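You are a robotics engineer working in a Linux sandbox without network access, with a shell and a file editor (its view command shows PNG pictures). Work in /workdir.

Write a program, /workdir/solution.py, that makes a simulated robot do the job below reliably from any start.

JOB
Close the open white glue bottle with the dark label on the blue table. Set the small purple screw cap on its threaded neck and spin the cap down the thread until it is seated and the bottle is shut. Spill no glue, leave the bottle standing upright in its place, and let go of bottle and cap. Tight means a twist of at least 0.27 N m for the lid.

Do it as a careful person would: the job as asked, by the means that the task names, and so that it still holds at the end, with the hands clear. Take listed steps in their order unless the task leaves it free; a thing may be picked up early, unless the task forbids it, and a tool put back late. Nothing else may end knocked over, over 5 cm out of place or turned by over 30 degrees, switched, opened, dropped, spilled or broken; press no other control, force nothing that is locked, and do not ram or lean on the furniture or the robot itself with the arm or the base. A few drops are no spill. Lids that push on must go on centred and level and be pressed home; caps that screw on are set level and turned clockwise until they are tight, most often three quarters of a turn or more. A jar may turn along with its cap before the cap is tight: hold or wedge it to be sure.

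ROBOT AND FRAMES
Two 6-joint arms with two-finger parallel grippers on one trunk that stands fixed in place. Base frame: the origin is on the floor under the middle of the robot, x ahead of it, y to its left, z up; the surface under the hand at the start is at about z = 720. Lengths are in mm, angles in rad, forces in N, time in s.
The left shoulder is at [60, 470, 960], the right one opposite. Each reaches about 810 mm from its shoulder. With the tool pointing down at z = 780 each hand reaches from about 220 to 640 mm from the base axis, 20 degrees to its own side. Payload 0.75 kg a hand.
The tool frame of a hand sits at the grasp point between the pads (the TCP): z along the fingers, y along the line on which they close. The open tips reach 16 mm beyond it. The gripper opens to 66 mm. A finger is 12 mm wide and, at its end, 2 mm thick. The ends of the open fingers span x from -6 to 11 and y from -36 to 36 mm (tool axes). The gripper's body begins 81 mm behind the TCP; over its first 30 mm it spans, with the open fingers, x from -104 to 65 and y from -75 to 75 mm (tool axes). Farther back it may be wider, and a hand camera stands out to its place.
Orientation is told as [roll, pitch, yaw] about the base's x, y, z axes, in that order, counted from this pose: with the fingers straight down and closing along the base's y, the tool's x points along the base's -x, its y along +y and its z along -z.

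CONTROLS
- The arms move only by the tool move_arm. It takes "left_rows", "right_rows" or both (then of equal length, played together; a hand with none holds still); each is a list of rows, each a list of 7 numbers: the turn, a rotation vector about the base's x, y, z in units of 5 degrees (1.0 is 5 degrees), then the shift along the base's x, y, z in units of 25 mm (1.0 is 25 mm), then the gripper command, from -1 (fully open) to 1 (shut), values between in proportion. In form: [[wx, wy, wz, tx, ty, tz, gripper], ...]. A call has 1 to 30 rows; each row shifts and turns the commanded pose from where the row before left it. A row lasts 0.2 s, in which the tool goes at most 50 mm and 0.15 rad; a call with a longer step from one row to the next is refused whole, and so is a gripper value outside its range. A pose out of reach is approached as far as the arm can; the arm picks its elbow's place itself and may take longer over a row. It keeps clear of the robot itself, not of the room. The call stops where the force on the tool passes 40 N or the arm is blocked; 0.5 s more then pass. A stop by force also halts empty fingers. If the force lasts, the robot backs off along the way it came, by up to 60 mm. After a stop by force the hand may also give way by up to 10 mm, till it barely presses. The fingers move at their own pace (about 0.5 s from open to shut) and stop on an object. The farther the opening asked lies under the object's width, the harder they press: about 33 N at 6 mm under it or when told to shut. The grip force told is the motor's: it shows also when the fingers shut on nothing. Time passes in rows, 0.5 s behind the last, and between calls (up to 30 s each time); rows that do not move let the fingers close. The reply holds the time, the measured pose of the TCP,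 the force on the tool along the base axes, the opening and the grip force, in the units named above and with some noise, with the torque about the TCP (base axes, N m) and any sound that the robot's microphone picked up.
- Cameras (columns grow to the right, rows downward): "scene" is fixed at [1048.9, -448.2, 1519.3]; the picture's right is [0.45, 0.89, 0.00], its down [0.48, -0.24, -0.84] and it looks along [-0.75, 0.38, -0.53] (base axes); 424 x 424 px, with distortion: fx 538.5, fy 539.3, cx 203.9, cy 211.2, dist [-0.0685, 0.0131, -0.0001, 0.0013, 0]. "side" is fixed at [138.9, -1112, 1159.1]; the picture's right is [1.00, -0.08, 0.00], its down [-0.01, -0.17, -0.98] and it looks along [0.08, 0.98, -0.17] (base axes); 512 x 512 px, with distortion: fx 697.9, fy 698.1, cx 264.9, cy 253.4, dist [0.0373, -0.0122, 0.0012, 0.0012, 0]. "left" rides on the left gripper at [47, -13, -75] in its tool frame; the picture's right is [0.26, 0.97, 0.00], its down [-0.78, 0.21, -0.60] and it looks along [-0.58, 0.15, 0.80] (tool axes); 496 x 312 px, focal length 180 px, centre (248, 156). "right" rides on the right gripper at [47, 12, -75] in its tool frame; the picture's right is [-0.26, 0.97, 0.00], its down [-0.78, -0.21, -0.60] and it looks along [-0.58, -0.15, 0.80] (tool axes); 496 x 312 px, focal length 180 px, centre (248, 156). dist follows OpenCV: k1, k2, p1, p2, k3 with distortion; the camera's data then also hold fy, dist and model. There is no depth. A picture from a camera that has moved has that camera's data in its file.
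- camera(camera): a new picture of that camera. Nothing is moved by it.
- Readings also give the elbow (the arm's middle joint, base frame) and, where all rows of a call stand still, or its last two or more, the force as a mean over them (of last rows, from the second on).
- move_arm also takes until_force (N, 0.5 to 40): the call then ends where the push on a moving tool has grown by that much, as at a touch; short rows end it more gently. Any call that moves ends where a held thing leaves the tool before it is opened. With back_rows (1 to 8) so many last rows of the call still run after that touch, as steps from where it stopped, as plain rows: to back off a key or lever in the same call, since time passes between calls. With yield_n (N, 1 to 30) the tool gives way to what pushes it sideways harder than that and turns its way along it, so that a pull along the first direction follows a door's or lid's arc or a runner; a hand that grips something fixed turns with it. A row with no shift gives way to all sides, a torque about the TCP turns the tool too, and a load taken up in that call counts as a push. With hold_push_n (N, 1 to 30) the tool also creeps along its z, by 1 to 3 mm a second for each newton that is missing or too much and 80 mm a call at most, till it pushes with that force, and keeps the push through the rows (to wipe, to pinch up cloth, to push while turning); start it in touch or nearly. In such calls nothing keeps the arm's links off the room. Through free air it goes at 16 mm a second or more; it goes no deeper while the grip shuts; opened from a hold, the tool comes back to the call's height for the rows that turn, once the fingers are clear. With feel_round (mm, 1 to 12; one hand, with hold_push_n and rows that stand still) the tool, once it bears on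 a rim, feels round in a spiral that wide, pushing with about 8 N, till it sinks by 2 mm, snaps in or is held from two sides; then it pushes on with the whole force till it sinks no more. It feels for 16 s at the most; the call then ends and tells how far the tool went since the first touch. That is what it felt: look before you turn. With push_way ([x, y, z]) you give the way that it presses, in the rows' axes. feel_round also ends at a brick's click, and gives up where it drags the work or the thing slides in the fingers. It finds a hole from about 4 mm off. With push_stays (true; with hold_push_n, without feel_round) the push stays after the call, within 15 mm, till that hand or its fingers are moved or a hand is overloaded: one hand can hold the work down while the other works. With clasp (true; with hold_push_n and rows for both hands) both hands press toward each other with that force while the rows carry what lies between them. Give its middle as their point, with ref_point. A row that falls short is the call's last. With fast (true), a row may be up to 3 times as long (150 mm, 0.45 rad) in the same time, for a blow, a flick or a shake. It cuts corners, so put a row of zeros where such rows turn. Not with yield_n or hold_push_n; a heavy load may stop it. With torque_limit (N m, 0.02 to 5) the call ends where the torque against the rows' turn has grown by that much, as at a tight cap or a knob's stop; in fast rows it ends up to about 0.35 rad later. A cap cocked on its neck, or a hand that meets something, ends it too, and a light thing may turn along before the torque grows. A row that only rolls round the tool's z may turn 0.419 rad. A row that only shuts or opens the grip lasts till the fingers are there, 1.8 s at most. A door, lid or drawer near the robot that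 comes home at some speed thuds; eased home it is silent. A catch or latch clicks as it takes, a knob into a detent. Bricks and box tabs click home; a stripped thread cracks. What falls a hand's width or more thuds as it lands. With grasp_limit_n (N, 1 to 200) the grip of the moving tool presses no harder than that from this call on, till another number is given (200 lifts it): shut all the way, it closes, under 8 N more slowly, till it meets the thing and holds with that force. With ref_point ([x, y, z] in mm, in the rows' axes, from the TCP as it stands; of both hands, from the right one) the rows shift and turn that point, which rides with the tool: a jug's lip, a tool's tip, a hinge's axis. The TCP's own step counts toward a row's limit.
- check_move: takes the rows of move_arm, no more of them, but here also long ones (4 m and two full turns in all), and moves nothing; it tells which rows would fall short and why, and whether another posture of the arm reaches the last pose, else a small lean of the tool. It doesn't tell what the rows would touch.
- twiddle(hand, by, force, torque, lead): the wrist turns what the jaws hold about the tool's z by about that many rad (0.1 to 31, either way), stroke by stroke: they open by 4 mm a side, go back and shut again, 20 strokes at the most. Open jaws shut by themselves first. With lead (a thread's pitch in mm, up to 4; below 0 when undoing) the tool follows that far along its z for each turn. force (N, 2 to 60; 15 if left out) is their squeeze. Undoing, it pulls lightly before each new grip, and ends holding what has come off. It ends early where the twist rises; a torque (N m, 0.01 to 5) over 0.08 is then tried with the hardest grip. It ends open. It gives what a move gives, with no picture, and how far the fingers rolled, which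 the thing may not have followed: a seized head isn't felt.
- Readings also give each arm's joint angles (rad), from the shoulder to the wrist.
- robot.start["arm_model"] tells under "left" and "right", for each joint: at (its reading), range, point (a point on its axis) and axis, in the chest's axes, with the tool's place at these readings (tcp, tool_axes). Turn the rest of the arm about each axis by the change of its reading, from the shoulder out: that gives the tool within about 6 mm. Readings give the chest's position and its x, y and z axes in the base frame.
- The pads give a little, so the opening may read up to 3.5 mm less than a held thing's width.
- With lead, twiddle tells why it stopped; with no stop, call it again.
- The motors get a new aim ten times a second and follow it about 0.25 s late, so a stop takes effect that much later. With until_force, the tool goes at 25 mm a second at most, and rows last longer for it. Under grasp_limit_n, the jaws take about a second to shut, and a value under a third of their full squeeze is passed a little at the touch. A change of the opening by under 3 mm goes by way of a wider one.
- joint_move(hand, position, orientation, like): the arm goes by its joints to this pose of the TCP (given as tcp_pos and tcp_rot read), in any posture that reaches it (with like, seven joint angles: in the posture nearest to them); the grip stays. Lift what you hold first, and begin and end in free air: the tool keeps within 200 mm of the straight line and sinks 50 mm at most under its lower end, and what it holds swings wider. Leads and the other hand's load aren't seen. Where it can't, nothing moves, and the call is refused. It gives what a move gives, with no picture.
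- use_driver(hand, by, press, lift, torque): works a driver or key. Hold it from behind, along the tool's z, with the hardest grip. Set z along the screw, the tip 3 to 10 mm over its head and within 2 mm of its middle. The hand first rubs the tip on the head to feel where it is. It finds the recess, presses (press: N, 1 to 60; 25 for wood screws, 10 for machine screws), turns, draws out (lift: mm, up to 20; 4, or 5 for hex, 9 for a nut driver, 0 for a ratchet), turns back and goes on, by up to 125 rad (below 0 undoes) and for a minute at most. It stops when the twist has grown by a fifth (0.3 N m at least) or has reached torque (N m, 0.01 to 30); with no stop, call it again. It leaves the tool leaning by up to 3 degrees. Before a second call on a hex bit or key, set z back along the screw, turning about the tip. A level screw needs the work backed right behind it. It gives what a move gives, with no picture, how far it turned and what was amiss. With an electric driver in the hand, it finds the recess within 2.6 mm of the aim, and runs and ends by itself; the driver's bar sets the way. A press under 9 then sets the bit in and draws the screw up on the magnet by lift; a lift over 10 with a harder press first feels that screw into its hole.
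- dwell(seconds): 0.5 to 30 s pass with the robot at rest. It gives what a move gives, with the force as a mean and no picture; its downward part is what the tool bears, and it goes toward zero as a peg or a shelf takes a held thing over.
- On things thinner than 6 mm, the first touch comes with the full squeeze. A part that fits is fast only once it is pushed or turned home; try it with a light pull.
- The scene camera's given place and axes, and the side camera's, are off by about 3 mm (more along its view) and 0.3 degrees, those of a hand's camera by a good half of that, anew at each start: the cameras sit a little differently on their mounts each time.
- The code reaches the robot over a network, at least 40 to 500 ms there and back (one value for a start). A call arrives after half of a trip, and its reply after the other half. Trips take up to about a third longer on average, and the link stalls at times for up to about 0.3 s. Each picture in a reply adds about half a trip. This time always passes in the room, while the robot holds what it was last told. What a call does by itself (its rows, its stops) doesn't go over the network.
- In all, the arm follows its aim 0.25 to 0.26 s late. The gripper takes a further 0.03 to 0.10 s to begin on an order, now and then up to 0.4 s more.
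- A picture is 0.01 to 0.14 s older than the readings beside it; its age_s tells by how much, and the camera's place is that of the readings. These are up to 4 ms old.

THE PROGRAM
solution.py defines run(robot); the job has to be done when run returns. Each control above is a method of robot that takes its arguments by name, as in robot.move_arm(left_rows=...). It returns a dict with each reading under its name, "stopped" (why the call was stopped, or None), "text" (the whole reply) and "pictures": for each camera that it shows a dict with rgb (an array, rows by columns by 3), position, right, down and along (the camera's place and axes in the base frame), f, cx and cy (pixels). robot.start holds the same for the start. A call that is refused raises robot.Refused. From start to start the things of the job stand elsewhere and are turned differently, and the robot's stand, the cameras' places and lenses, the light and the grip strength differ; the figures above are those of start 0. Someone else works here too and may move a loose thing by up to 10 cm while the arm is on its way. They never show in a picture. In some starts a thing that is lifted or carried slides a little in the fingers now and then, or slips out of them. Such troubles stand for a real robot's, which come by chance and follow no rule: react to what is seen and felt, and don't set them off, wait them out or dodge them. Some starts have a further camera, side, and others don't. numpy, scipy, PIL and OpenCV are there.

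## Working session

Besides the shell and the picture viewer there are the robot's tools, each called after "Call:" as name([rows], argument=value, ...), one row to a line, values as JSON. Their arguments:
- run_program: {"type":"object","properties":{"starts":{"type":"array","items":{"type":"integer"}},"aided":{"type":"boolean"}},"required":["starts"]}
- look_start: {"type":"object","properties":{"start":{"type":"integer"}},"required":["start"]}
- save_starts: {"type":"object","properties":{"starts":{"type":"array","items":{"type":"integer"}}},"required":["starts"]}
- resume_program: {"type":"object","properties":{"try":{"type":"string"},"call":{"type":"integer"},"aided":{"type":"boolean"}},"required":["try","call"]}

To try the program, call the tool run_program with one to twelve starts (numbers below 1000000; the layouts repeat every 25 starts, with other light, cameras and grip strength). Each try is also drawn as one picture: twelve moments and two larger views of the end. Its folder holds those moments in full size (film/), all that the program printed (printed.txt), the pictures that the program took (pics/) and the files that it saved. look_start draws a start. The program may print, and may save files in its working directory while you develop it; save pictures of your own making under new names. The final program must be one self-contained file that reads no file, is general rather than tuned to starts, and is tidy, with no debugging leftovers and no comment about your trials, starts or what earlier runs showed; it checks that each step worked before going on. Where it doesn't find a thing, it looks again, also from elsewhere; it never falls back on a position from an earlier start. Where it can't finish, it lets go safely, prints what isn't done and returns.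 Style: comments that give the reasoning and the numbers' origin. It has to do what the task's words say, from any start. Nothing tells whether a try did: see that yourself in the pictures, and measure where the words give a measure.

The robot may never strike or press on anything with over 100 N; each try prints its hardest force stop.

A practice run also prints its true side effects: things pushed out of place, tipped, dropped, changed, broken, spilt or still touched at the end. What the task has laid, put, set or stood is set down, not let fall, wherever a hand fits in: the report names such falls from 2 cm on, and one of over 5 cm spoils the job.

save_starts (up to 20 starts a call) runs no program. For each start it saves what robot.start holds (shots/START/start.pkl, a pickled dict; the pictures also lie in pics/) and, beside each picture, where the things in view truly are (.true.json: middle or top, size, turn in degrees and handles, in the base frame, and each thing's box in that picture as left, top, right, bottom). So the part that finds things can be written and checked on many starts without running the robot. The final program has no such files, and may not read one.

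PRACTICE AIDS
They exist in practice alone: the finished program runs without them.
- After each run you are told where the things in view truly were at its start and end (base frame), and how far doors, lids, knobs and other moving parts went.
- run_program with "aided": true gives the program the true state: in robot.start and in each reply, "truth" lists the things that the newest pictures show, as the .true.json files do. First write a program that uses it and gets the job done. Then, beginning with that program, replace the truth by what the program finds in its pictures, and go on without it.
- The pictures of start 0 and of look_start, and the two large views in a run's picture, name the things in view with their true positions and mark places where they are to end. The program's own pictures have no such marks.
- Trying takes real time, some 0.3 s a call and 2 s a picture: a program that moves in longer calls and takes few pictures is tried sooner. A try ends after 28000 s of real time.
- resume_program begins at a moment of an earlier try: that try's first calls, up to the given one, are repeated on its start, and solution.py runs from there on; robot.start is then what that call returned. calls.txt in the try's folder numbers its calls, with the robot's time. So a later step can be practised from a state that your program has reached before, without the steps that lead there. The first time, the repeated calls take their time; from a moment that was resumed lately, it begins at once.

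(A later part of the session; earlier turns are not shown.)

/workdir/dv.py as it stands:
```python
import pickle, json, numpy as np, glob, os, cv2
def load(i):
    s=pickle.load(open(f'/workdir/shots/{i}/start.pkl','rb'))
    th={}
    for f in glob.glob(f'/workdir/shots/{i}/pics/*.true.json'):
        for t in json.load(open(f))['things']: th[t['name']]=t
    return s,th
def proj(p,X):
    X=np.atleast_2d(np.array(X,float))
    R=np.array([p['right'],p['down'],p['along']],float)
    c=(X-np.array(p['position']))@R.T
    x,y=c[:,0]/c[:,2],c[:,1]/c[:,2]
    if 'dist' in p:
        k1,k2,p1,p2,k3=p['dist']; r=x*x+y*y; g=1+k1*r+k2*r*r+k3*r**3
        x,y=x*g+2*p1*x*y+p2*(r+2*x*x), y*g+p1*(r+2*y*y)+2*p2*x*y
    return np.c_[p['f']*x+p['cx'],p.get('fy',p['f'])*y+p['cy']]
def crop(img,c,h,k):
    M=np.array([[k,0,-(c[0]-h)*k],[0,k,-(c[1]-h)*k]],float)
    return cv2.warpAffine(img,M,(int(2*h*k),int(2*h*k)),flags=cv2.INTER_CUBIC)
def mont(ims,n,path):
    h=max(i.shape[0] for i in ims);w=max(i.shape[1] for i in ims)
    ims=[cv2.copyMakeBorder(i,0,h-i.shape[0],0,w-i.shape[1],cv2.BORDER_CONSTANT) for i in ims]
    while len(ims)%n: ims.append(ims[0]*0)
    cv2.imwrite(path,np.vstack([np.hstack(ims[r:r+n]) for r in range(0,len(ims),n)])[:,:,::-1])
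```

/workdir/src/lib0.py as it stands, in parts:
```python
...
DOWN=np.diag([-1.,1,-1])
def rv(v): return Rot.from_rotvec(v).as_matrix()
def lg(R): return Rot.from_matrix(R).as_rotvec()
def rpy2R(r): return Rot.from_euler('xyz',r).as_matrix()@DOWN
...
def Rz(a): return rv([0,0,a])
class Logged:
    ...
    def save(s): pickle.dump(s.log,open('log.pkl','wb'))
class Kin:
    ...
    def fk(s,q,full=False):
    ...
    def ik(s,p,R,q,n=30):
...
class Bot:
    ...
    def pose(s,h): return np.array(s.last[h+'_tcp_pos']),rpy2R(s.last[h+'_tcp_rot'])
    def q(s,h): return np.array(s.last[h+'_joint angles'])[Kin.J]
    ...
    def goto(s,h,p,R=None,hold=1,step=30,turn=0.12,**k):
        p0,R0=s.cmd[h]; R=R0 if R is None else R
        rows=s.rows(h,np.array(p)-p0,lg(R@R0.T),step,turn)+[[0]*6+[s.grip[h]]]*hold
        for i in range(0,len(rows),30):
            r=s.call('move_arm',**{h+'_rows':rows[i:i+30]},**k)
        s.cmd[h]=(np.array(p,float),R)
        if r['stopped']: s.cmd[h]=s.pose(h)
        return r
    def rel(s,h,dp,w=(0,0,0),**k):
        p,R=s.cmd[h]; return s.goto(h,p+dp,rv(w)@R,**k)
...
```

View /workdir/pics/a.png

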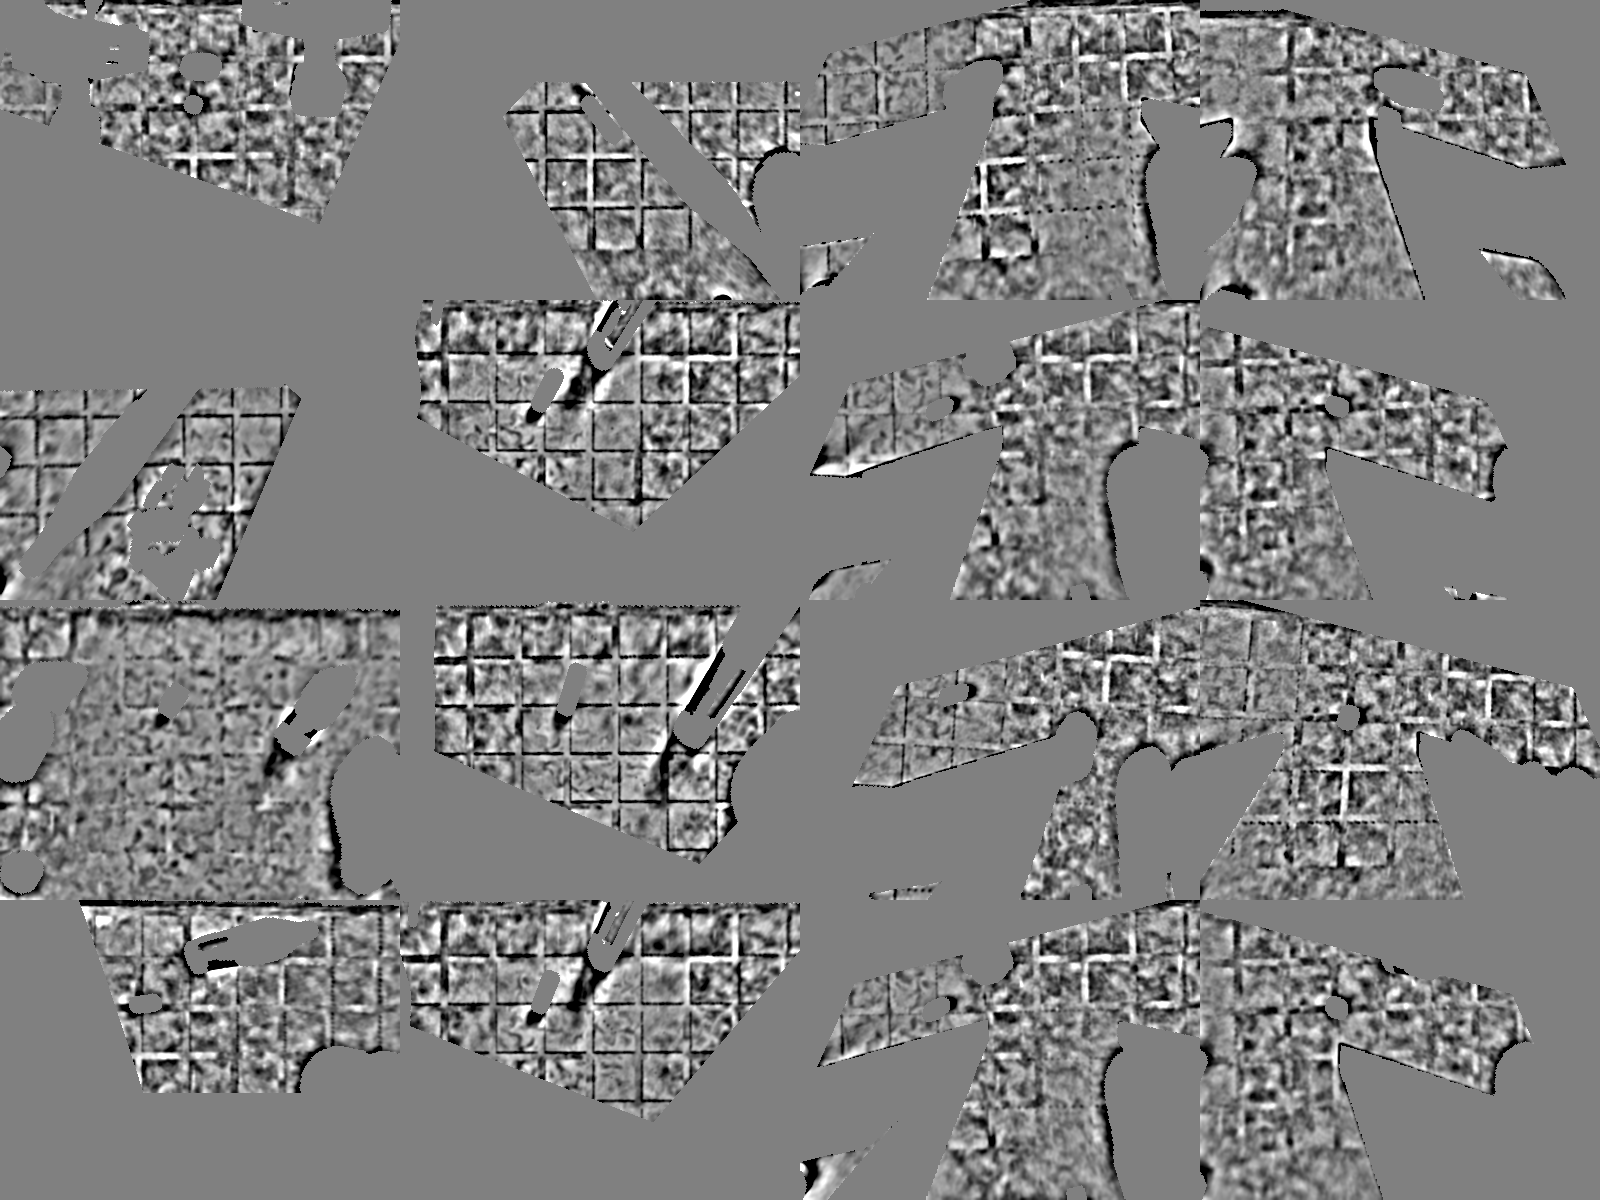

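```bash
cd /workdir; cat > src/vis0.py <<'E'
import numpy as np, cv2
from lib0 import rv,lg,Rot,rpy2R
from scipy.optimize import least_squares
TZ=720.
CELL=2.0; X0,Y0=150.,-560.; NX,NY=400,560
class View:
    def __init__(s,pic,name=''):
        s.name=name
        s.K=np.array([[pic['f'],0,pic['cx']-.5],[0,pic.get('fy',pic['f']),pic['cy']-.5],[0,0,1]])
        s.rgb=np.ascontiguousarray(pic['rgb'])
        if 'dist' in pic: s.rgb=cv2.undistort(s.rgb,s.K,np.array(pic['dist'],float))
        s.R0=Rot.from_matrix(np.array([pic['right'],pic['down'],pic['along']],float).T).as_matrix()
        s.p0=np.array(pic['position'],float)
        s.R,s.p=s.R0.copy(),s.p0.copy()
        s.sig=(6,.06) if name in('left','right') else (3,.005)
        f=cv2.GaussianBlur(s.rgb.astype(np.float32),(0,0),1)
        r,g,b=f[...,0],f[...,1],f[...,2]
        m=(b-r>0.2*b+12)&(g>r)&(b>g+15)
        s.table=cv2.erode(m.astype(np.uint8),np.ones((5,5),np.uint8),borderValue=0).astype(np.float32)
        s.tone=np.log(s.rgb.astype(np.float32)@np.array([.45,.45,.1],np.float32)+10)
    def proj(s,X):
        c=(np.atleast_2d(X)-s.p)@s.R@s.K.T
        return c[:,:2]/c[:,2:]
    def rays(s,uv): 
        uv=np.atleast_2d(uv); return np.c_[uv,np.ones(len(uv))]@np.linalg.inv(s.K).T
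    def hit(s,uv,z):
        d=s.rays(uv)@s.R.T; return s.p+d*((z-s.p[2])/d[:,2:])
    def flat(s):
        h=CELL/2
        A=np.array([[0,h,X0-h/2-s.p[0]],[h,0,Y0-h/2-s.p[1]],[0,0,TZ-s.p[2]]])
        H=s.K@s.R.T@A
        wp=lambda im:cv2.resize(cv2.warpPerspective(im,H,(2*NY,2*NX),flags=cv2.INTER_LINEAR|cv2.WARP_INVERSE_MAP),(NY,NX),interpolation=cv2.INTER_AREA)
        o=wp(s.tone); 
        dx=(X0+CELL*np.arange(NX)-s.p[0])[:,None];dy=(Y0+CELL*np.arange(NY)-s.p[1])[None];dz=TZ-s.p[2]
        depth=dx*s.R[0,2]+dy*s.R[1,2]+dz*s.R[2,2]
        foot=np.sqrt(np.maximum(depth,1)**3/abs(dz))/s.K[0,0]
        w=((wp(s.table)>.99)&(depth>10)&(foot<4.5)).astype(np.float32)
        bl=lambda a,k:cv2.GaussianBlur(a*w,(0,0),k)/(cv2.GaussianBlur(w,(0,0),k)+1e-6)
        t=(bl(o,0.9)-bl(o,4))
        t=t/np.sqrt(bl(t*t,6)+.006**2)*w
        s.tex,s.w,s.foot=t,w,foot.astype(np.float32)
        return t,w
def match(a,wa,b,wb,rad,half=14,step=16,minc=.45):
    out=[]
    n=2*half+1
    ca=cv2.boxFilter(wa*wb,-1,(n,n))
    for i in range(half+rad,NX-half-rad,step):
        for j in range(half+rad,NY-half-rad,step):
            if ca[i,j]<.7: continue
            c=cv2.matchTemplate(b[i-half-rad:i+half+rad+1,j-half-rad:j+half+rad+1],a[i-half:i+half+1,j-half:j+half+1],cv2.TM_CCORR_NORMED)
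            _,m,_,(v,u)=cv2.minMaxLoc(c)
            if m<minc or not(0<u<2*rad and 0<v<2*rad): continue
            du=.5*(c[u-1,v]-c[u+1,v])/(c[u-1,v]-2*m+c[u+1,v]-1e-9);dv=.5*(c[u,v-1]-c[u,v+1])/(c[u,v-1]-2*m+c[u,v+1]-1e-9)
            out.append([X0+CELL*i,Y0+CELL*j,TZ,X0+CELL*(i+u-rad+du),Y0+CELL*(j+v-rad+dv),TZ,m])
    return np.array(out).reshape(-1,7)
def hitjac(v,r):
    d=r@v.R.T; t=(TZ-v.p[2])/d[:,2]; X=v.p+d*t[:,None]
    P=np.zeros((len(d),2,3));P[:,0,0]=P[:,1,1]=1;P[:,:,2]=-d[:,:2]/d[:,2:]
    return X[:,:2],np.concatenate([P,np.cross((X-v.p)[:,None],P)],2)
def bundle(V,pairs,scale,it=8):
    n=len(V)
    for _ in range(it):
        H=np.zeros((6*n,6*n));g=np.zeros(6*n);E=[]
        for i,v in enumerate(V):
            w=np.repeat(v.sig,3)**-2.;sl=slice(6*i,6*i+6)
            H[sl,sl]+=np.diag(w);g[sl]+=w*np.r_[v.p-v.p0,lg(v.R@v.R0.T)]
        for i,j,ri,rj in pairs:
            a,Ja=hitjac(V[i],ri);b,Jb=hitjac(V[j],rj)
            e=a-b;w=1/(1+(e*e).sum(1)/scale**2)**2/scale**2
            J=np.concatenate([Ja,-Jb],2);ix=np.r_[6*i:6*i+6,6*j:6*j+6]
            H[np.ix_(ix,ix)]+=np.einsum('nki,nkj->ij',J*w[:,None,None],J);g[ix]+=np.einsum('nki,nk->i',J,e*w[:,None])
            E.append(np.hypot(*e.T))
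        d=-np.linalg.solve(H,g).reshape(n,6)
        for v,x in zip(V,d): v.p=v.p+x[:3];v.R=rv(x[3:])@v.R
    return np.concatenate(E)
def coarse(v,tex,w,rad=30):
    v.flat(); M=match(v.tex,v.w,tex,w,rad,half=18,step=14,minc=.25)
    if len(M)<3: return 0
    a=M[:,:3]-v.p;b=M[:,3:6]-v.p
    a/=np.linalg.norm(a,axis=1)[:,None];b/=np.linalg.norm(b,axis=1)[:,None]
    rng=np.random.default_rng(0);best=np.zeros(len(a),bool)
    def fit(k):
        U,_,Vt=np.linalg.svd(b[k].T@a[k]+1e-3*np.eye(3));return U@np.diag([1,1,np.linalg.det(U@Vt)])@Vt
    for _ in range(300):
        R=fit(rng.choice(len(a),2,replace=False)); ok=np.linalg.norm(a@R.T-b,axis=1)<.015
        if ok.sum()>best.sum():best=ok
    if best.sum()>=5: v.R=fit(best)@v.R
    return best.sum(),len(a)
def mosaic(V):
    W=sum(v.w/(v.foot**2+2) for v in V); return (sum(v.tex*v.w/(v.foot**2+2) for v in V)/(W+1e-9)).astype(np.float32),(W>0).astype(np.float32)
def allba(V,verbose=False):
    done=[v for v in V if v.name in('scene','side')]
    for v in done: v.flat()
    for v in V:
        if v in done: continue
        c=coarse(v,*mosaic(done)); v.flat(); done.append(v)
        if verbose: print(c,end=' ')
    for rad,scale in ((8,5),(4,2),(3,1)):
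        pairs=[]
        for i in range(len(V)):
            for j in range(i):
                if len(V)>12 and i-j>3 and (i*7+j*3)%5 and j>1: continue
                M=match(V[i].tex,V[i].w,V[j].tex,V[j].w,rad)
                if len(M)>3: pairs.append((i,j,(M[:,:3]-V[i].p)@V[i].R,(M[:,3:6]-V[j].p)@V[j].R))
        E=bundle(V,pairs,scale)
        if verbose: print(len(E),np.percentile(E,[50,90]))
        for v in V:v.flat()
def views(L):
    V=[];last=None
    for n,k,r in L:
        if 't' in r: last=r
        for c,p in sorted(r['pictures'].items(),key=lambda x:x[0][0]!='s'):
            v=View(p,c);v.last=last;v.reply=r;V.append(v)
    return V
E
cat > an3.py <<'E'
import sys; sys.path.insert(0,'src')
from lib0 import *
from vis0 import *
np.set_printoptions(precision=1,suppress=True,linewidth=200)
for run in sys.argv[1:]:
    L=pickle.load(open(f'runs/{run}/log.pkl','rb'))
    V=views(L); t=time.time(); allba(V,True); print(time.time()-t)
    for v in V:
        if v.name[0]=='s': print(v.name,v.p-v.p0,np.degrees(lg(v.R@v.R0.T)).round(2));continue
        h=v.name; p=np.array(v.last[h+'_tcp_pos']);R=rpy2R(v.last[h+'_tcp_rot']);D=v.R@v.R0.T
        dp=v.p+D@(p-v.p0)-p
        print(h[0],np.degrees(np.array(v.last[h+'_joint angles'])[Kin.J]).round(),'dp',dp,'rot',np.degrees(lg(D)),'tool',R.T@dp,np.degrees(R.T@lg(D)))
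    cv2.imwrite('pics/a.png',np.clip(128+50*mosaic(V)[0],0,255))
E
python3 an3.py 004_start22
```

```text
(np.int64(146), 147) (np.int64(212), 259) (np.int64(241), 241) (np.int64(307), 318) (np.int64(338), 356) (np.int64(272), 275) (np.int64(248), 248) (np.int64(264), 269) (np.int64(313), 314) (np.int64(251), 271) (np.int64(292), 298) (np.int64(180), 189) (np.int64(293), 297) (np.int64(271), 276) (np.int64(345), 354) (np.int64(302), 307) (np.int64(255), 265) (np.int64(204), 211) (np.int64(219), 252) (np.int64(282), 309) (np.int64(335), 346) (np.int64(240), 276) (np.int64(232), 252) (np.int64(259), 266) (np.int64(280), 291) (np.int64(234), 269) (np.int64(261), 294) (np.int64(118), 171) (np.int64(273), 295) (np.int64(236), 270) (np.int64(322), 366) (np.int64(211), 273) (np.int64(200), 221) (np.int64(200), 266) 30120 [0.6 2. ]
29990 [0.6 1.9]
29614 [0.5 1.9]
26.094066381454468
scene [ -1.   -3.9 -14.9] [-0.2  0.1  0.2]
side [ 3.5  3.6 -5. ] [ 0.1 -0.   0.1]
r [51. 10. 82. -0. 88. 51.] dp [-6.5 -1.7 -0.9] rot [ 1.6  3.5 -0.2] tool [ 6.5 -1.7  1. ] [-1.6  3.5  0.1]
l [60. 16. 68.  0. 96. 60.] dp [ 1.4  8.2 -3.8] rot [ 2.   1.1 -2.1] tool [-1.4  8.2  3.9] [-2.   1.1  2.1]
r [45.  6. 81. -0. 95. 45.] dp [-6.5 -0.2 -1.5] rot [1.8 3.4 0.1] tool [ 6.4 -0.2  1.6] [-1.8  3.3 -0.2]
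r [ 54.  21.  57.  -0. 102.  53.] dp [-5.9 -3.7 -1.5] rot [1.3 3.5 0.6] tool [ 5.9 -3.7  1.5] [-1.3  3.5 -0.6]
r [ 58.  45.  16.  -0. 120.  58.] dp [-3.8 -6.1 -1. ] rot [0.9 3.3 1.6] tool [ 3.8 -6.1  1. ] [-0.9  3.3 -1.6]
r [ 44.  37.  33.  -0. 112.  44.] dp [-6.  -3.3 -1.4] rot [1.7 3.2 1.1] tool [ 6.  -3.3  1.6] [-1.7  3.2 -1.2]
r [44. 32. 58.  0. 92. 44.] dp [-6.9 -2.  -0.6] rot [ 1.9  3.3 -0. ] tool [ 6.8 -2.   0.8] [-1.9  3.3 -0.1]
r [52. 18. 80.  0. 84. 52.] dp [-6.4 -2.2 -0. ] rot [ 1.5  3.5 -0.5] tool [ 6.4 -2.2  0.2] [-1.5  3.5  0.4]
r [52. 18. 64.  0. 99. 52.] dp [-6.1 -2.8 -1.2] rot [1.5 3.5 0.4] tool [ 6.1 -2.7  1.2] [-1.5  3.5 -0.5]
r [ 52.  18.  63.   1. 100.   7.] dp [-6.1 -3.7 -1.2] rot [1.5 3.4 0.5] tool [6.9 1.6 1.3] [-3.5  1.4 -0.6]
r [ 52.  18.  62.   1. 101. -38.] dp [-6.3 -4.3 -1.6] rot [1.5 3.3 0.6] tool [4.3 6.3 1.7] [-3.3 -1.5 -0.6]
r [ 52.  18.  61.   1. 103. -98.] dp [-4.5 -4.3 -1. ] rot [1.6 3.5 0.6] tool [-1.7  5.9  1.2] [-0.4 -3.8 -0.7]
r [ 52.  18.  62.   1. 101. -39.] dp [-5.6 -3.7 -0.9] rot [1.5 3.4 0.5] tool [3.7 5.6 1.1] [-3.4 -1.5 -0.6]
r [ 52.  18.  63.   1. 100.   7.] dp [-6.  -3.9 -1. ] rot [1.5 3.5 0.5] tool [7.  1.5 1.1] [-3.5  1.4 -0.5]
r [ 51.  33.  39.   3. 125.   7.] dp [-3.7 -4.3  0.2] rot [1.6 3.5 1. ] tool [ 5.5 -0.4  1.5] [-3.1  1.4 -2. ]
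r [49. 15. 85. -1. 55.  5.] dp [-5.3 -5.5 -2.7] rot [ 1.4  3.1 -0.7] tool [ 8.  -0.2 -0.8] [-2.6  1.2  2. ]
r [39. 31. 57. 26. 92. -4.] dp [-4.4 -3.3  4.5] rot [2.3 2.8 0.6] tool [ 5.3  2.7 -4. ] [-3.6  0.5 -0.2]
r [ 58.  34.  50. -24.  98.   9.] dp [-6.8 -5.4 -5.5] rot [ 1.   3.8 -0.3] tool [8.8 3.3 4.3] [-3.4  1.9 -0.4]
l [45.  4. 81.  0. 95. 45.] dp [-1.5  5.4 -5. ] rot [ 1.5  1.5 -2.1] tool [1.5 5.5 5. ] [-1.5  1.6  2.1]
l [ 54.  21.  57.   0. 102.  54.] dp [-0.5  7.3 -4.4] rot [ 1.8  1.3 -2.1] tool [0.5 7.4 4.4] [-1.8  1.3  2.1]
l [ 58.  46.  13.   0. 121.  58.] dp [-0.7 10.2 -5.2] rot [ 1.9  1.1 -2.1] tool [ 0.7 10.2  5.2] [-1.9  1.1  2.1]
l [ 44.  37.  33.   0. 112.  44.] dp [-2.8  6.5 -3.9] rot [ 1.5  1.6 -2.1] tool [2.7 6.4 4.2] [-1.5  1.6  2.1]
l [44. 31. 59.  0. 92. 44.] dp [-2.5  6.3 -2.5] rot [ 1.4  1.7 -2.1] tool [2.5 6.2 2.7] [-1.5  1.6  2.1]
l [52. 18. 80.  0. 84. 52.] dp [-0.4  7.2 -3.1] rot [ 1.7  1.4 -2.1] tool [0.4 7.2 3.3] [-1.7  1.4  2.1]
l [ 52.  18.  63.   0. 100.  52.] dp [-0.4  7.5 -4.2] rot [ 1.7  1.4 -2.1] tool [0.4 7.5 4.2] [-1.8  1.4  2.1]
l [ 52.  18.  63.   1. 100.   7.] dp [-1.   5.8 -4.2] rot [ 1.5  1.3 -2.1] tool [4.7 3.5 4.3] [-0.2  2.1  2.1]
l [ 52.  18.  62.   1. 102. -38.] dp [-2.6  4.8 -4.5] rot [ 1.5  1.5 -2.1] tool [ 4.8 -2.5  4.5] [1.5 1.5 2.1]
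l [ 52.  18.  61.   1. 103. -97.] dp [-5.1  5.3 -3.9] rot [ 1.6  1.6 -2.1] tool [-1.6 -7.   4.2] [ 2.2 -0.5  2.1]
l [ 52.  18.  62.   1. 101. -38.] dp [-2.3  4.6 -4.4] rot [ 1.5  1.5 -2.1] tool [ 4.6 -2.2  4.5] [1.5 1.5 2.1]
l [ 52.  18.  63.   1. 100.   7.] dp [-1.1  5.5 -4.4] rot [ 1.5  1.4 -2.1] tool [4.6 3.1 4.5] [-0.1  2.1  2.1]
l [ 51.  33.  39.   3. 125.   8.] dp [-0.7  5.6 -2.8] rot [ 1.2  1.7 -2.1] tool [3.4 3.5 3.9] [-0.2  2.1  2.1]
l [49. 15. 85. -1. 55.  5.] dp [-1.8  5.5 -6.2] rot [ 2.1  0.8 -1.8] tool [7.3 2.7 3.3] [-0.1  2.1  2. ]
l [ 58.  34.  50. -24.  98.   9.] dp [-1.5  6.4 -3.2] rot [ 2.2  1.7 -1.1] tool [5.8 1.9 4.1] [-0.3  2.1  2.1]
l [39. 33. 56. 26. 93. -4.] dp [-3.   4.8 -3.1] rot [ 0.5  0.9 -2.7] tool [5.5 2.7 2.1] [0.2 2.1 2. ]
scene [ -2.7  -2.8 -15.3] [-0.2 -0.   0.2]
side [ 2.9  4.1 -4.6] [ 0.1 -0.   0.1][ WARN:0@26.324] global loadsave.cpp:1063 imwrite_ Unsupported depth image for selected encoder is fallbacked to CV_8U.
```

```bash
cd /workdir; cat > an4.py <<'E'
import sys; sys.path.insert(0,'src')
from lib0 import *
from vis0 import *
from dv import *
np.set_printoptions(precision=1,suppress=True,linewidth=200)
s,th=load(0)
v=View(s['pictures']['scene']); print(v.hit([[406,172],[0,285],[200,229]],833))
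v=View(s['pictures']['side']); print(v.hit([[223,259],[256,510],[44,261]],833))
def box(lo,hi):
    c=np.array([[x,y,z] for x in(lo[0],hi[0]) for y in (lo[1],hi[1]) for z in(lo[2],hi[2])],float)
    return [(c[i],c[j]) for i in range(8) for j in range(i) if bin(i^j).count('1')==1]
# closest views of a gripper
L=[]
for i in range(35):
    s,th=load(i)
    for c in('scene','side'):
        v=View(s['pictures'][c])
        for h in('left','right'):
            p=np.array(s[h+'_tcp_pos'])+[0,0,100];u=v.proj([p+[0,0,130],p-[0,0,120],p+[100,0,0],p-[70,0,0]])
            if u.min()>0 and u.max()<v.rgb.shape[0]:
                d=p-v.p;L.append((v.K[0,0]/np.linalg.norm(d),i,c,h,d/np.linalg.norm(d)))
ims=[]
for key in (lambda l:l[0]*abs(l[4][1])**12,lambda l:l[0]*abs(l[4][0])**12,lambda l:l[0]*abs(l[4][2])**6):
  for k,i,c,h,d in sorted(L,key=key)[-2:]:
    print(k,i,c,h,d)
    s,th=load(i);v=View(s['pictures'][c]);p=np.array(s[h+'_tcp_pos']);R=rpy2R(s[h+'_tcp_rot'])
    V=[View(s['pictures'][x],x) for x in('scene','side','left','right')];allba(V)
    hv=V[2+(h=='right')];v=V[c=='side'];D=hv.R@hv.R0.T;p=hv.p+D@(p-hv.p0);R=D@R
    u=v.proj(p+[0,0,100])[0];z=1.8/k;hh=150*k
    im=crop(v.rgb,u,hh,z); im=(255*(im/255.)**.6).astype(np.uint8)
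    for lo,hi in [((-104,-25,-125),(-55,25,-81)),((-35,-65,-110),(20,65,-81)),((35,-25,-95),(65,25,-70)),((-25,-30,-215),(25,30,-110)),((-6,-36,0),(11,36,16))]:
        for a,b in box(lo,hi):
            w=(v.proj([p+R@a,p+R@b])-u+hh)*z
            cv2.line(im,tuple(w[0].astype(int)),tuple(w[1].astype(int)),(0,255,0),1,cv2.LINE_AA)
    ims.append(im)
mont(ims,3,'pics/a.png')
E
python3 an4.py
```

```text
[[ 155.4  616.1  833. ]
 [ 143.9 -435.2  833. ]
 [ 147.5    0.8  833. ]]
[[ 175.9  639.8  833. ]
 [ 177.  -554.7  833. ]
 [-272.7  649.   833. ]]
0.5693813350583999 0 side left [ 0.2  1.  -0. ]
0.7852785906730604 0 side right [0.3 1.  0. ]
0.8464624314681309 5 side right [-0.9  0.3 -0.1]
1.025101208659953 9 side right [ 0.9  0.3 -0.2]
1.0384245709496844 1 scene left [-0.2  0.2 -1. ]
1.0214991000688514 22 scene right [-0.1 -0.2 -1. ]
```

View /workdir/pics/a.png

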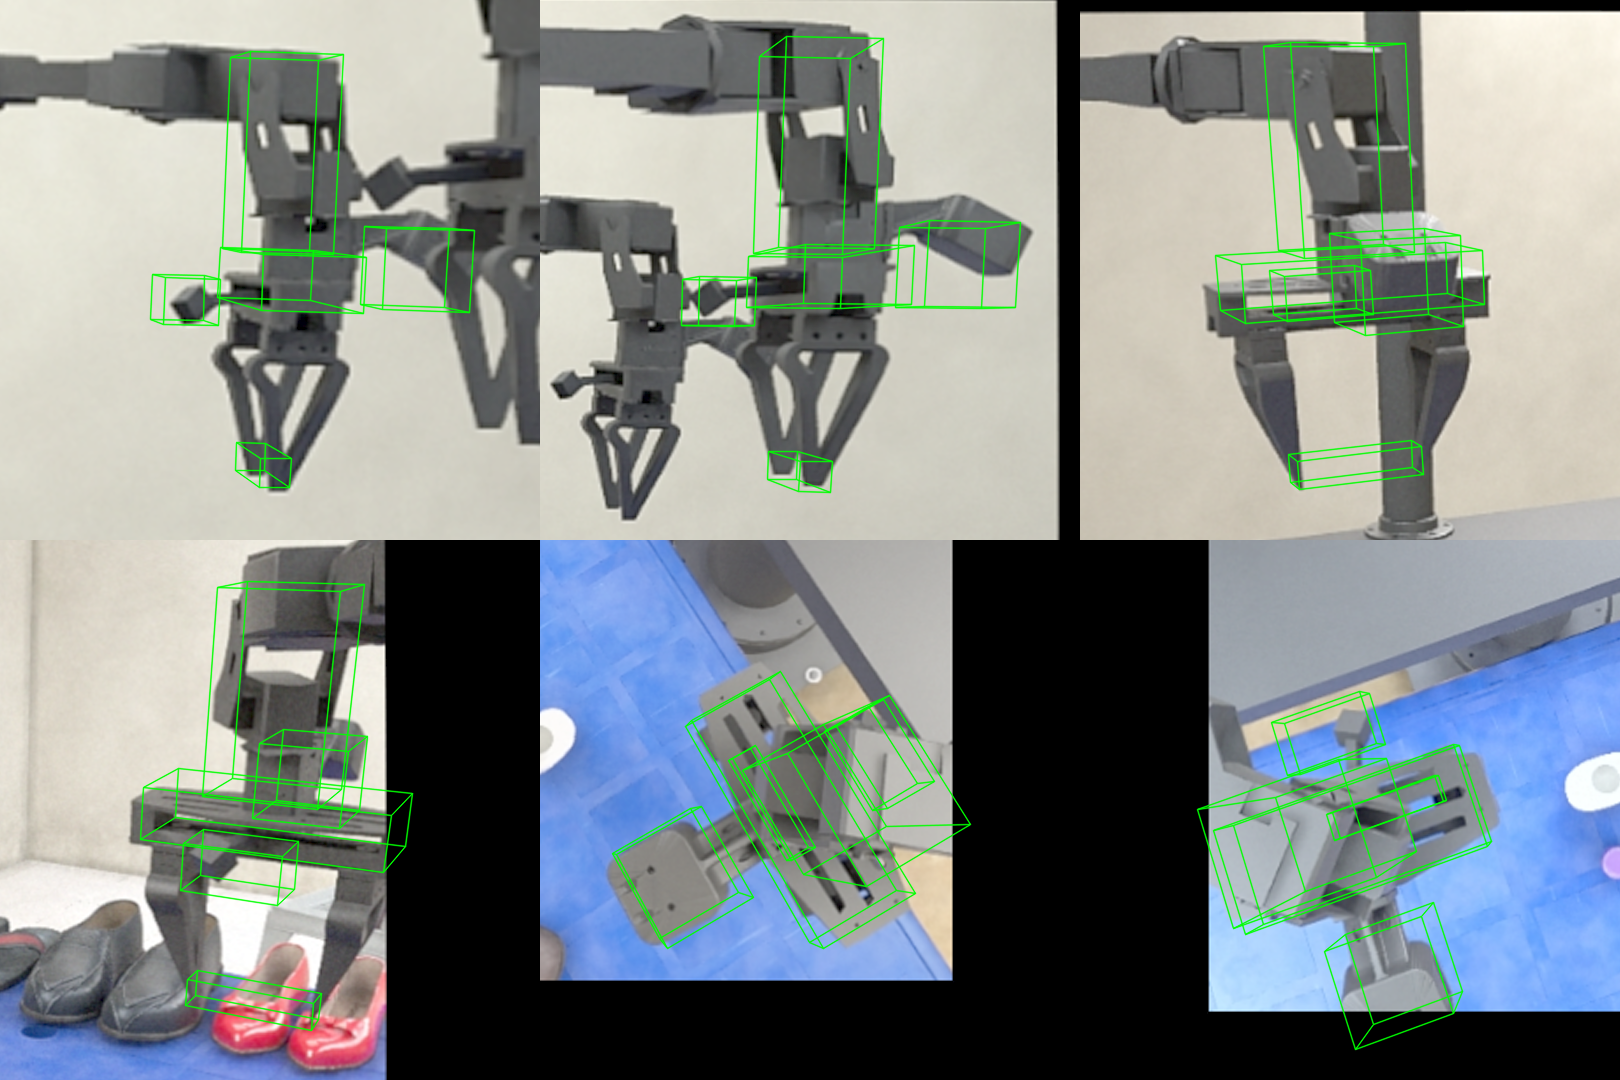

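```bash
cd /workdir; cat > solution.py <<'E'
import sys; sys.path.insert(0,'/workdir/src')
from lib0 import *
def run(robot):
    robot=Logged(robot); sys.stdout=open('out.txt','w')
    np.set_printoptions(precision=1,suppress=True,linewidth=200)
    try: main(robot)
    finally: robot.save(); sys.stdout.flush()
def main(robot):
    b=Bot(robot)
    b.goto('right',[330,-330,1080],DOWN)
    for h,p,R in (('left',[330,60,812],Rz(np.radians(-65))@rv([0,np.radians(-80),0])@DOWN),('right',[340,-50,910],Rz(np.radians(50))@DOWN)):
        K=b.kin[h]
        b.goto(h,np.array(p)+[0,0,80],R); b.goto(h,p,R)
        qc,_=K.ik(*b.cmd[h],b.q(h)); q0=qc.copy()
        s=np.array([1,1,-1,1,1,1.])
        for d in [0,20,10,5,5,3,3,2,2,0,-5,-5,-5,-5,-5,-5,-5,-5,-5,-3,-3,-2,-2,0,30,10,-30,-10]:
            qc=qc+s*d/1000
            b.goto(h,*K.fk(qc),hold=1)
            qm,_=K.ik(*b.pose(h),b.q(h))
            print(d,(qm-q0)*1000*s,(qc-qm)*1000*s,b.last[h+'_contact_force'])
        if h=='left': b.rel(h,[0,150,100])
E
```

```text
(no output)
```

Call:
run_program(starts=[10], aided=true)

```text
start 10: the program ran to its end; ended at 81 s after 62 calls; force stops 0; side effects: none; picture: runs/005_start10/film.png
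truly, at the start (base frame, mm): glue bottle middle [568.0, 71.0, 806.0], turned -41.0 degrees; lid middle [460.0, -70.0, 735.0], turned -180.0 degrees; cleaner spray trigger middle [570.0, -339.0, 900.0], turned to -0.0 degrees (shut 0.0, open 20.0); cleaner spray middle [570.0, -370.0, 832.0], turned -90.0 degrees
truly, at the end (base frame, mm): glue bottle middle [568.0, 71.0, 806.0], turned -41.0 degrees; lid middle [460.0, -70.0, 735.0], turned -180.0 degrees; cleaner spray trigger middle [570.0, -339.0, 900.0], turned to -0.0 degrees (shut 0.0, open 20.0); ankle boot middle [688.0, 310.0, 772.0], turned -179.0 degrees; cleaner spray middle [570.0, -370.0, 832.0], turned -90.0 degrees
truly, parts that move: cleaner spray trigger turns from 0 (shut) to 20 (open) degrees: -0 at the start, -0 to -0 on the way, -0 at the end
```

```bash
cd /workdir; cat runs/005_start10/out.txt
```

```text
0 [ -3.2  -7.  -13.4 -23.4   4.9   9.9] [ 3.2  7.  13.4 23.4 -4.9 -9.9] [-4.8, 5.1, 10.9]
20 [12.5 16.1  4.4 -1.1  9.8 18.9] [ 7.5  3.9 15.6 21.1 10.2  1.1] [-4.2, 8.7, 8.3]
10 [18.8 22.  14.9 -0.8 21.6 32.2] [11.2  8.  15.1 30.8  8.4 -2.2] [-4.4, 8.6, 9.2]
5 [29.8 26.6 18.3 21.8 24.9 31.5] [ 5.2  8.4 16.7 13.2 10.1  3.5] [-5.0, 10.0, 10.3]
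5 [32.1 28.9 22.9 20.9 36.9 44.1] [ 7.9 11.1 17.1 19.1  3.1 -4.1] [-4.7, 9.6, 10.3]
3 [36.7 34.  27.4 25.8 36.4 43.6] [ 6.3  9.  15.6 17.2  6.6 -0.6] [-6.1, 9.5, 9.8]
3 [37.3 39.3 30.5 25.8 36.1 48.4] [ 8.7  6.7 15.5 20.2  9.9 -2.4] [-4.1, 8.4, 11.7]
2 [37.8 41.7 31.9 25.1 36.9 49.5] [10.2  6.3 16.1 22.9 11.1 -1.5] [-3.7, 7.8, 11.3]
2 [40.6 42.1 34.7 24.9 45.6 53.6] [ 9.4  7.9 15.3 25.1  4.4 -3.6] [-5.1, 9.8, 8.5]
0 [40.7 42.3 36.  24.9 46.7 53.8] [ 9.3  7.7 14.  25.1  3.3 -3.8] [-4.5, 8.0, 7.3]
-5 [41.1 43.3 36.7 25.6 44.5 53.1] [ 3.9  1.7  8.3 19.4  0.5 -8.1] [-1.3, 2.4, 2.2]
-5 [35.4 42.2 36.6 19.7 45.9 51.6] [  4.6  -2.2   3.4  20.3  -5.9 -11.6] [1.0, -4.2, -1.0]
-5 [33.8 41.4 35.4 22.  34.1 42.8] [ 1.2 -6.4 -0.4 13.   0.9 -7.8] [1.7, -6.6, -2.4]
-5 [28.4 41.9 33.8 15.6 33.3 41.4] [  1.6 -11.9  -3.8  14.4  -3.3 -11.4] [4.0, -7.9, -7.5]
-5 [19.3 42.3 26.7 -1.7 19.2 36.7] [  5.7 -17.3  -1.7  26.7   5.8 -11.7] [4.2, -7.5, -7.8]
-5 [15.7 41.8 21.9 -2.7 17.8 32.2] [  4.3 -21.8  -1.9  22.7   2.2 -12.2] [5.2, -8.8, -11.1]
-5 [12.4 41.5 14.7 -5.5 16.3 28.6] [  2.6 -26.5   0.3  20.5  -1.3 -13.6] [4.8, -8.8, -14.3]
-5 [ 7.6 35.7  9.6 -7.6 14.  21.9] [  2.4 -25.7   0.4  17.6  -4.  -11.9] [5.1, -9.6, -14.8]
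-5 [  4.2  28.8   3.5 -10.1  10.4  14.8] [  0.8 -23.8   1.5  15.1  -5.4  -9.8] [4.8, -8.9, -14.8]
-3 [ -0.4  26.2   1.9 -14.3  10.8   9.2] [  2.4 -24.2   0.1  16.3  -8.8  -7.2] [4.0, -8.8, -14.8]
-3 [ -1.6  23.5   0.8 -14.3   9.3   8.8] [  0.6 -24.5  -1.8  13.3 -10.3  -9.8] [4.7, -9.5, -15.0]
-2 [ -4.3  21.8  -2.  -16.    9.3   8.4] [  1.3 -24.8  -1.   13.  -12.3 -11.4] [5.2, -9.1, -15.1]
-2 [ -6.6  21.   -2.7 -17.3  -6.5   4.5] [  1.6 -26.   -2.3  12.3   1.5  -9.5] [5.2, -8.3, -13.7]
0 [ -8.1  20.5  -3.3 -20.9  -6.8   5.4] [  3.1 -25.5  -1.7  15.9   1.8 -10.4] [4.1, -7.3, -12.4]
30 [13.5 19.1  8.6 -1.6 15.3 30.6] [11.5  5.9 16.4 26.6  9.7 -5.6] [-4.9, 9.4, 7.6]
10 [26.9 23.9 16.7 16.8 25.3 39.8] [ 8.1 11.1 18.3 18.2  9.7 -4.8] [-5.7, 10.8, 9.6]
-30 [ 4.5 24.6  4.3 -8.4  5.6 13.2] [  0.5 -19.6   0.7  13.4  -0.6  -8.2] [5.4, -7.7, -10.4]
-10 [ -8.   22.2  -5.  -21.   -4.1   7. ] [  3.  -27.2  -0.   16.   -0.9 -12. ] [5.6, -8.7, -14.8]
0 [ -3.7 -12.2   0.2  11.8   7.    0.4] [  3.7  12.2  -0.2 -11.8  -7.   -0.4] [1.6, 1.8, 6.2]
20 [13.2  8.9  6.7 31.8 20.2 10.1] [  6.8  11.1  13.3 -11.8  -0.2   9.9] [-6.3, -9.9, 1.2]
10 [24.8 16.9 13.7 40.4 26.8 20.2] [  5.2  13.1  16.3 -10.4   3.2   9.8] [-10.9, -17.6, -2.5]
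5 [28.1 19.5 17.  46.2 31.7 22.5] [  6.9  15.5  18.  -11.2   3.3  12.5] [-11.5, -19.3, -2.2]
5 [34.8 24.7 23.  47.  36.  29.2] [ 5.2 15.3 17.  -7.   4.  10.8] [-11.2, -19.3, -2.3]
3 [37.9 29.4 26.6 55.4 39.4 37.9] [  5.1  13.6  16.4 -12.4   3.6   5.1] [-7.3, -11.1, 0.5]
3 [38.3 30.2 28.  55.4 40.  38.4] [ 7.7 15.8 18.  -9.4  6.   7.6] [-6.2, -11.0, 0.6]
2 [39.8 35.2 30.2 56.7 45.1 39.7] [ 8.2 12.8 17.8 -8.7  2.9  8.3] [-10.7, -18.7, -2.3]
2 [42.5 36.1 31.9 57.  46.6 42.5] [ 7.5 13.9 18.1 -7.   3.4  7.5] [-10.7, -18.7, -2.6]
0 [42.  35.7 31.4 58.8 45.4 41.6] [ 8.  14.3 18.6 -8.8  4.6  8.4] [-9.7, -17.5, -3.0]
-5 [41.3 36.4 33.  58.8 46.3 41. ] [  3.7   8.6  12.  -13.8  -1.3   4. ] [-4.5, -7.3, 1.2]
-5 [37.5 36.  32.9 53.  43.6 39.1] [  2.5   4.    7.1 -13.   -3.6   0.9] [-2.5, -5.0, 0.2]
-5 [31.4 36.4 31.5 49.6 37.8 24.4] [  3.6  -1.4   3.5 -14.6  -2.8  10.6] [5.5, 10.1, 2.7]
-5 [26.4 37.3 29.4 45.4 35.5 22. ] [  3.6  -7.3   0.6 -15.4  -5.5   8. ] [2.5, 6.1, 1.3]
-5 [22.  36.8 20.5 40.1 25.9 20.4] [  3.  -11.8   4.5 -15.1  -0.9   4.6] [8.6, 15.0, 1.6]
-5 [16.  36.3 19.2 39.8 25.3 14.4] [  4.  -16.3   0.8 -19.8  -5.3   5.6] [5.5, 10.4, -0.7]
-5 [10.7 34.5 10.4 34.2 17.2  7. ] [  4.3 -19.5   4.6 -19.2  -2.2   8. ] [11.4, 18.0, 1.0]
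-5 [ 7.3 34.5  6.1 26.8 12.8  5. ] [  2.7 -24.5   3.9 -16.8  -2.8   5. ] [11.3, 19.3, -0.1]
-5 [ 3.  34.1  4.2 19.4 12.2  0.3] [  2.  -29.1   0.8 -14.4  -7.2   4.7] [10.9, 16.9, -2.1]
-3 [ 0.8 29.6 -1.3 16.6  5.6 -1.3] [  1.2 -27.6   3.3 -14.6  -3.6   3.3] [13.3, 20.6, 0.2]
-3 [-4.7 27.8 -3.6 16.5  5.  -4.8] [  3.7 -28.8   2.6 -17.5  -6.    3.8] [9.5, 14.2, -3.8]
-2 [-7.4 26.9 -3.3 16.3  5.4 -7.5] [  4.4 -29.9   0.3 -19.3  -8.4   4.5] [6.6, 11.7, -3.6]
-2 [ -9.5  25.4  -4.2  15.5   1.  -16.4] [  4.5 -30.4  -0.8 -20.5  -6.   11.4] [13.1, 19.5, -0.1]
0 [ -9.6  25.1  -4.8  10.2   0.3 -17.3] [  4.6 -30.1  -0.2 -15.2  -5.3  12.3] [8.8, 13.8, -3.7]
30 [16.8 23.3 -1.7 35.1 13.1 12.8] [  8.2   1.7  26.7 -10.1  11.9  12.2] [-6.6, -11.1, -5.5]
10 [23.4 23.1  5.2 48.8 21.3 14.7] [ 11.6  11.9  29.8 -13.8  13.7  20.3] [-8.4, -15.1, -3.9]
-30 [ 0.7 24.6 -3.8 20.6  6.6 -2.3] [  4.3 -19.6   8.8 -15.6  -1.6   7.3] [11.9, 19.6, 0.1]
-10 [-9.6 22.  -7.1 14.7  1.6 -9.4] [  4.6 -27.    2.1 -19.7  -6.6   4.4] [13.5, 21.6, 0.0]
```

```bash
cd /workdir; python3 - <<'E'
import re
s=open('src/vis0.py').read()
s=s.replace("""            H[sl,sl]+=np.diag(w);g[sl]+=w*np.r_[v.p-v.p0,lg(v.R@v.R0.T)]""","""            W=np.diag(w)
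            if v.name[0]=='s': W[:3,:3]=v.R0@np.diag([1/9,1/9,1/100])@v.R0.T
            W=W*10
            H[sl,sl]+=W;g[sl]+=W@np.r_[v.p-v.p0,lg(v.R@v.R0.T)]""")
open('src/vis0.py','w').write(s)
E
cat > an5.py <<'E'
import sys; sys.path.insert(0,'src')
from lib0 import *
from vis0 import *
np.set_printoptions(precision=2,suppress=True,linewidth=200)
for run in sys.argv[1:]:
    L=pickle.load(open(f'runs/{run}/log.pkl','rb'))
    V=views(L)
    f=f'runs/{run}/poses.pkl'
    if not os.path.exists(f):
        allba(V); pickle.dump([(v.p,v.R) for v in V],open(f,'wb'))
    for v,x in zip(V,pickle.load(open(f,'rb'))): v.p,v.R=x
    for v in V:
        if v.name[0]=='s': print(v.name,(v.p-v.p0)@v.R0,np.degrees(lg(v.R@v.R0.T))@v.R0)
    for h in('left','right'):
        K=Kin(L[0][2],h); D=[]
        for v in V:
            if v.name!=h: continue
            p=np.array(v.last[h+'_tcp_pos']);R=rpy2R(v.last[h+'_tcp_rot']);q,_=K.ik(p,R,np.array(v.last[h+'_joint angles'])[Kin.J])
            _,_,P,A=K.fk(q,True)
            tau=np.cross(A,p-120*R[:,2]-15*R[:,0]-P)[:,2]/1000
            D.append((q,R.T@(v.p0-p),R.T@v.R0,v.p,v.R,tau))
        print(h,'mount',np.mean([d[1] for d in D],0),np.std([d[1] for d in D],0))
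        for sag in (0,1):
            def res(x):
                o=[]
                for q,c,C,pv,Rv,tau in D:
                    p,R=K.fk(q+x[:6]+sag*x[15:21]*tau); o.append(np.r_[p+R@(c+x[6:9])+x[12:15]-pv,np.degrees(lg(R@rv(x[9:12])@C@Rv.T))*5])
                return np.r_[np.ravel(o),x[:6]/.06,x[6:9]/2,x[9:12]/.003,x[12:15]/4,x[15:]/.2]
            r=least_squares(res,np.zeros(21));x=r.x
            print('  ',np.degrees(x[:6]),x[6:9],np.degrees(x[9:12]),x[12:15],x[15:],'res',r.fun[:-21].reshape(-1,6).std(0)/[1,1,1,5,5,5])
E
python3 an5.py 004_start22 004_start1 004_start10
```

```text
scene [-2.61  1.52 14.66] [-0.1  -0.26 -0.16]
side [-0.47  3.27  5.95] [ 0.08 -0.11  0.05]
scene [-2.18  1.   15.19] [-0.14 -0.29 -0.16]
side [-1.06  2.72  5.8 ] [ 0.05 -0.08  0.05]
left mount [ 46.62 -13.8  -74.81] [0.76 0.88 0.3 ]
   [-0.01  0.1  -0.19  0.04  2.34 -2.03] [-1.96  0.52  0.29] [-0.04 -0.13  0.01] [ 1.94  1.43 -4.13] [0. 0. 0. 0. 0. 0.] res [0.6  0.66 0.65 0.03 0.02 0.04]
   [ 0.    0.94  0.4   0.04  2.26 -2.02] [-1.92  0.46  0.01] [-0.04 -0.11  0.01] [ 1.58  2.06 -3.82] [-0.    0.03  0.04  0.03 -0.05 -0.08] res [0.56 0.59 0.49 0.04 0.04 0.03]
right mount [ 46.74  12.25 -75.9 ] [0.39 0.3  0.22]
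   [-0.81 -0.09 -0.02  3.59  1.13 -0.7 ] [ 0.73  0.43 -1.4 ] [ 0.02  0.03 -0.  ] [ 1.95 -3.   -3.56] [0. 0. 0. 0. 0. 0.] res [0.57 0.44 0.44 0.05 0.05 0.06]
   [-0.81  0.23  0.54  3.59  1.07 -0.7 ] [ 0.75  0.45 -1.43] [ 0.02  0.03 -0.  ] [ 1.84 -3.17 -3.33] [-0.    0.01  0.03 -0.   -0.04  0.01] res [0.53 0.42 0.37 0.06 0.05 0.06]
scene [ 0.54 -1.04 -2.95] [-0.02  0.06  0.  ]
side [0.99 1.96 0.54] [-0.09 -0.15  0.19]
scene [ 0.26 -0.96 -2.97] [-0.02  0.07 -0.01]
side [ 1.16  1.67 -0.03] [-0.1  -0.16  0.19]
left mount [ 46.11 -12.43 -74.93] [0.59 0.68 0.27]
   [ 0.92  0.31 -0.3  -3.06 -0.01 -2.22] [-0.73  1.26 -0.11] [-0.06 -0.02 -0.  ] [-2.96 -0.18  0.54] [0. 0. 0. 0. 0. 0.] res [0.2  0.23 0.34 0.03 0.05 0.04]
   [ 0.93  0.16  0.13 -3.07 -0.01 -2.22] [-0.71  1.28 -0.15] [-0.05 -0.02 -0.  ] [-2.76 -0.36  0.28] [ 0.   -0.    0.02  0.   -0.02 -0.01] res [0.2  0.23 0.34 0.03 0.05 0.04]
right mount [ 46.88  12.74 -75.77] [0.22 0.25 0.11]
   [-0.52 -0.28  0.52  1.7   0.12  2.07] [-0.89 -0.17  2.2 ] [-0.11  0.05  0.  ] [ 1.55 -0.03  0.56] [0. 0. 0. 0. 0. 0.] res [0.24 0.22 0.21 0.03 0.02 0.02]
   [-0.52 -0.53  0.64  1.7   0.14  2.07] [-0.86 -0.2   2.1 ] [-0.12  0.06  0.01] [1.69 0.21 0.21] [-0.   -0.01  0.    0.01  0.02 -0.03] res [0.23 0.2  0.2  0.03 0.02 0.02]
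scene [-0.88  0.39  5.54] [ 0.04  0.11 -0.04]
side [-0.9  -0.05  6.29] [-0.02 -0.05 -0.03]
scene [-0.09  0.12  5.66] [ 0.02  0.07 -0.03]
side [-0.76  0.1   6.27] [-0.01 -0.06 -0.02]
left mount [ 46.9  -13.56 -74.93] [0.72 0.57 0.3 ]
   [-0.67 -0.    0.13  1.45 -0.91  3.7 ] [ 1.23  0.84 -2.2 ] [-0.08  0.   -0.02] [-2.12  0.88 -0.81] [0. 0. 0. 0. 0. 0.] res [0.46 0.45 0.42 0.06 0.05 0.06]
   [-0.68  0.49  0.3   1.45 -0.97  3.69] [ 1.27  0.81 -2.34] [-0.08  0.02 -0.02] [-2.51  1.25 -0.39] [-0.    0.01  0.01  0.02 -0.01  0.02] res [0.43 0.4  0.38 0.06 0.04 0.06]
right mount [ 46.95  12.28 -75.9 ] [0.25 0.22 0.23]
   [-0.44 -0.33  0.03  1.96 -0.83  2.32] [-0.41  0.2   1.2 ] [ 0.03 -0.05  0.  ] [ 0.13 -1.59 -2.97] [0. 0. 0. 0. 0. 0.] res [0.41 0.3  0.39 0.03 0.05 0.06]
   [-0.43 -0.33  0.45  1.95 -0.86  2.32] [-0.37  0.19  1.11] [ 0.03 -0.04  0.  ] [ 0.18 -1.55 -3.03] [ 0.    0.    0.02  0.01 -0.02  0.04] res [0.4  0.29 0.38 0.03 0.04 0.06]
```

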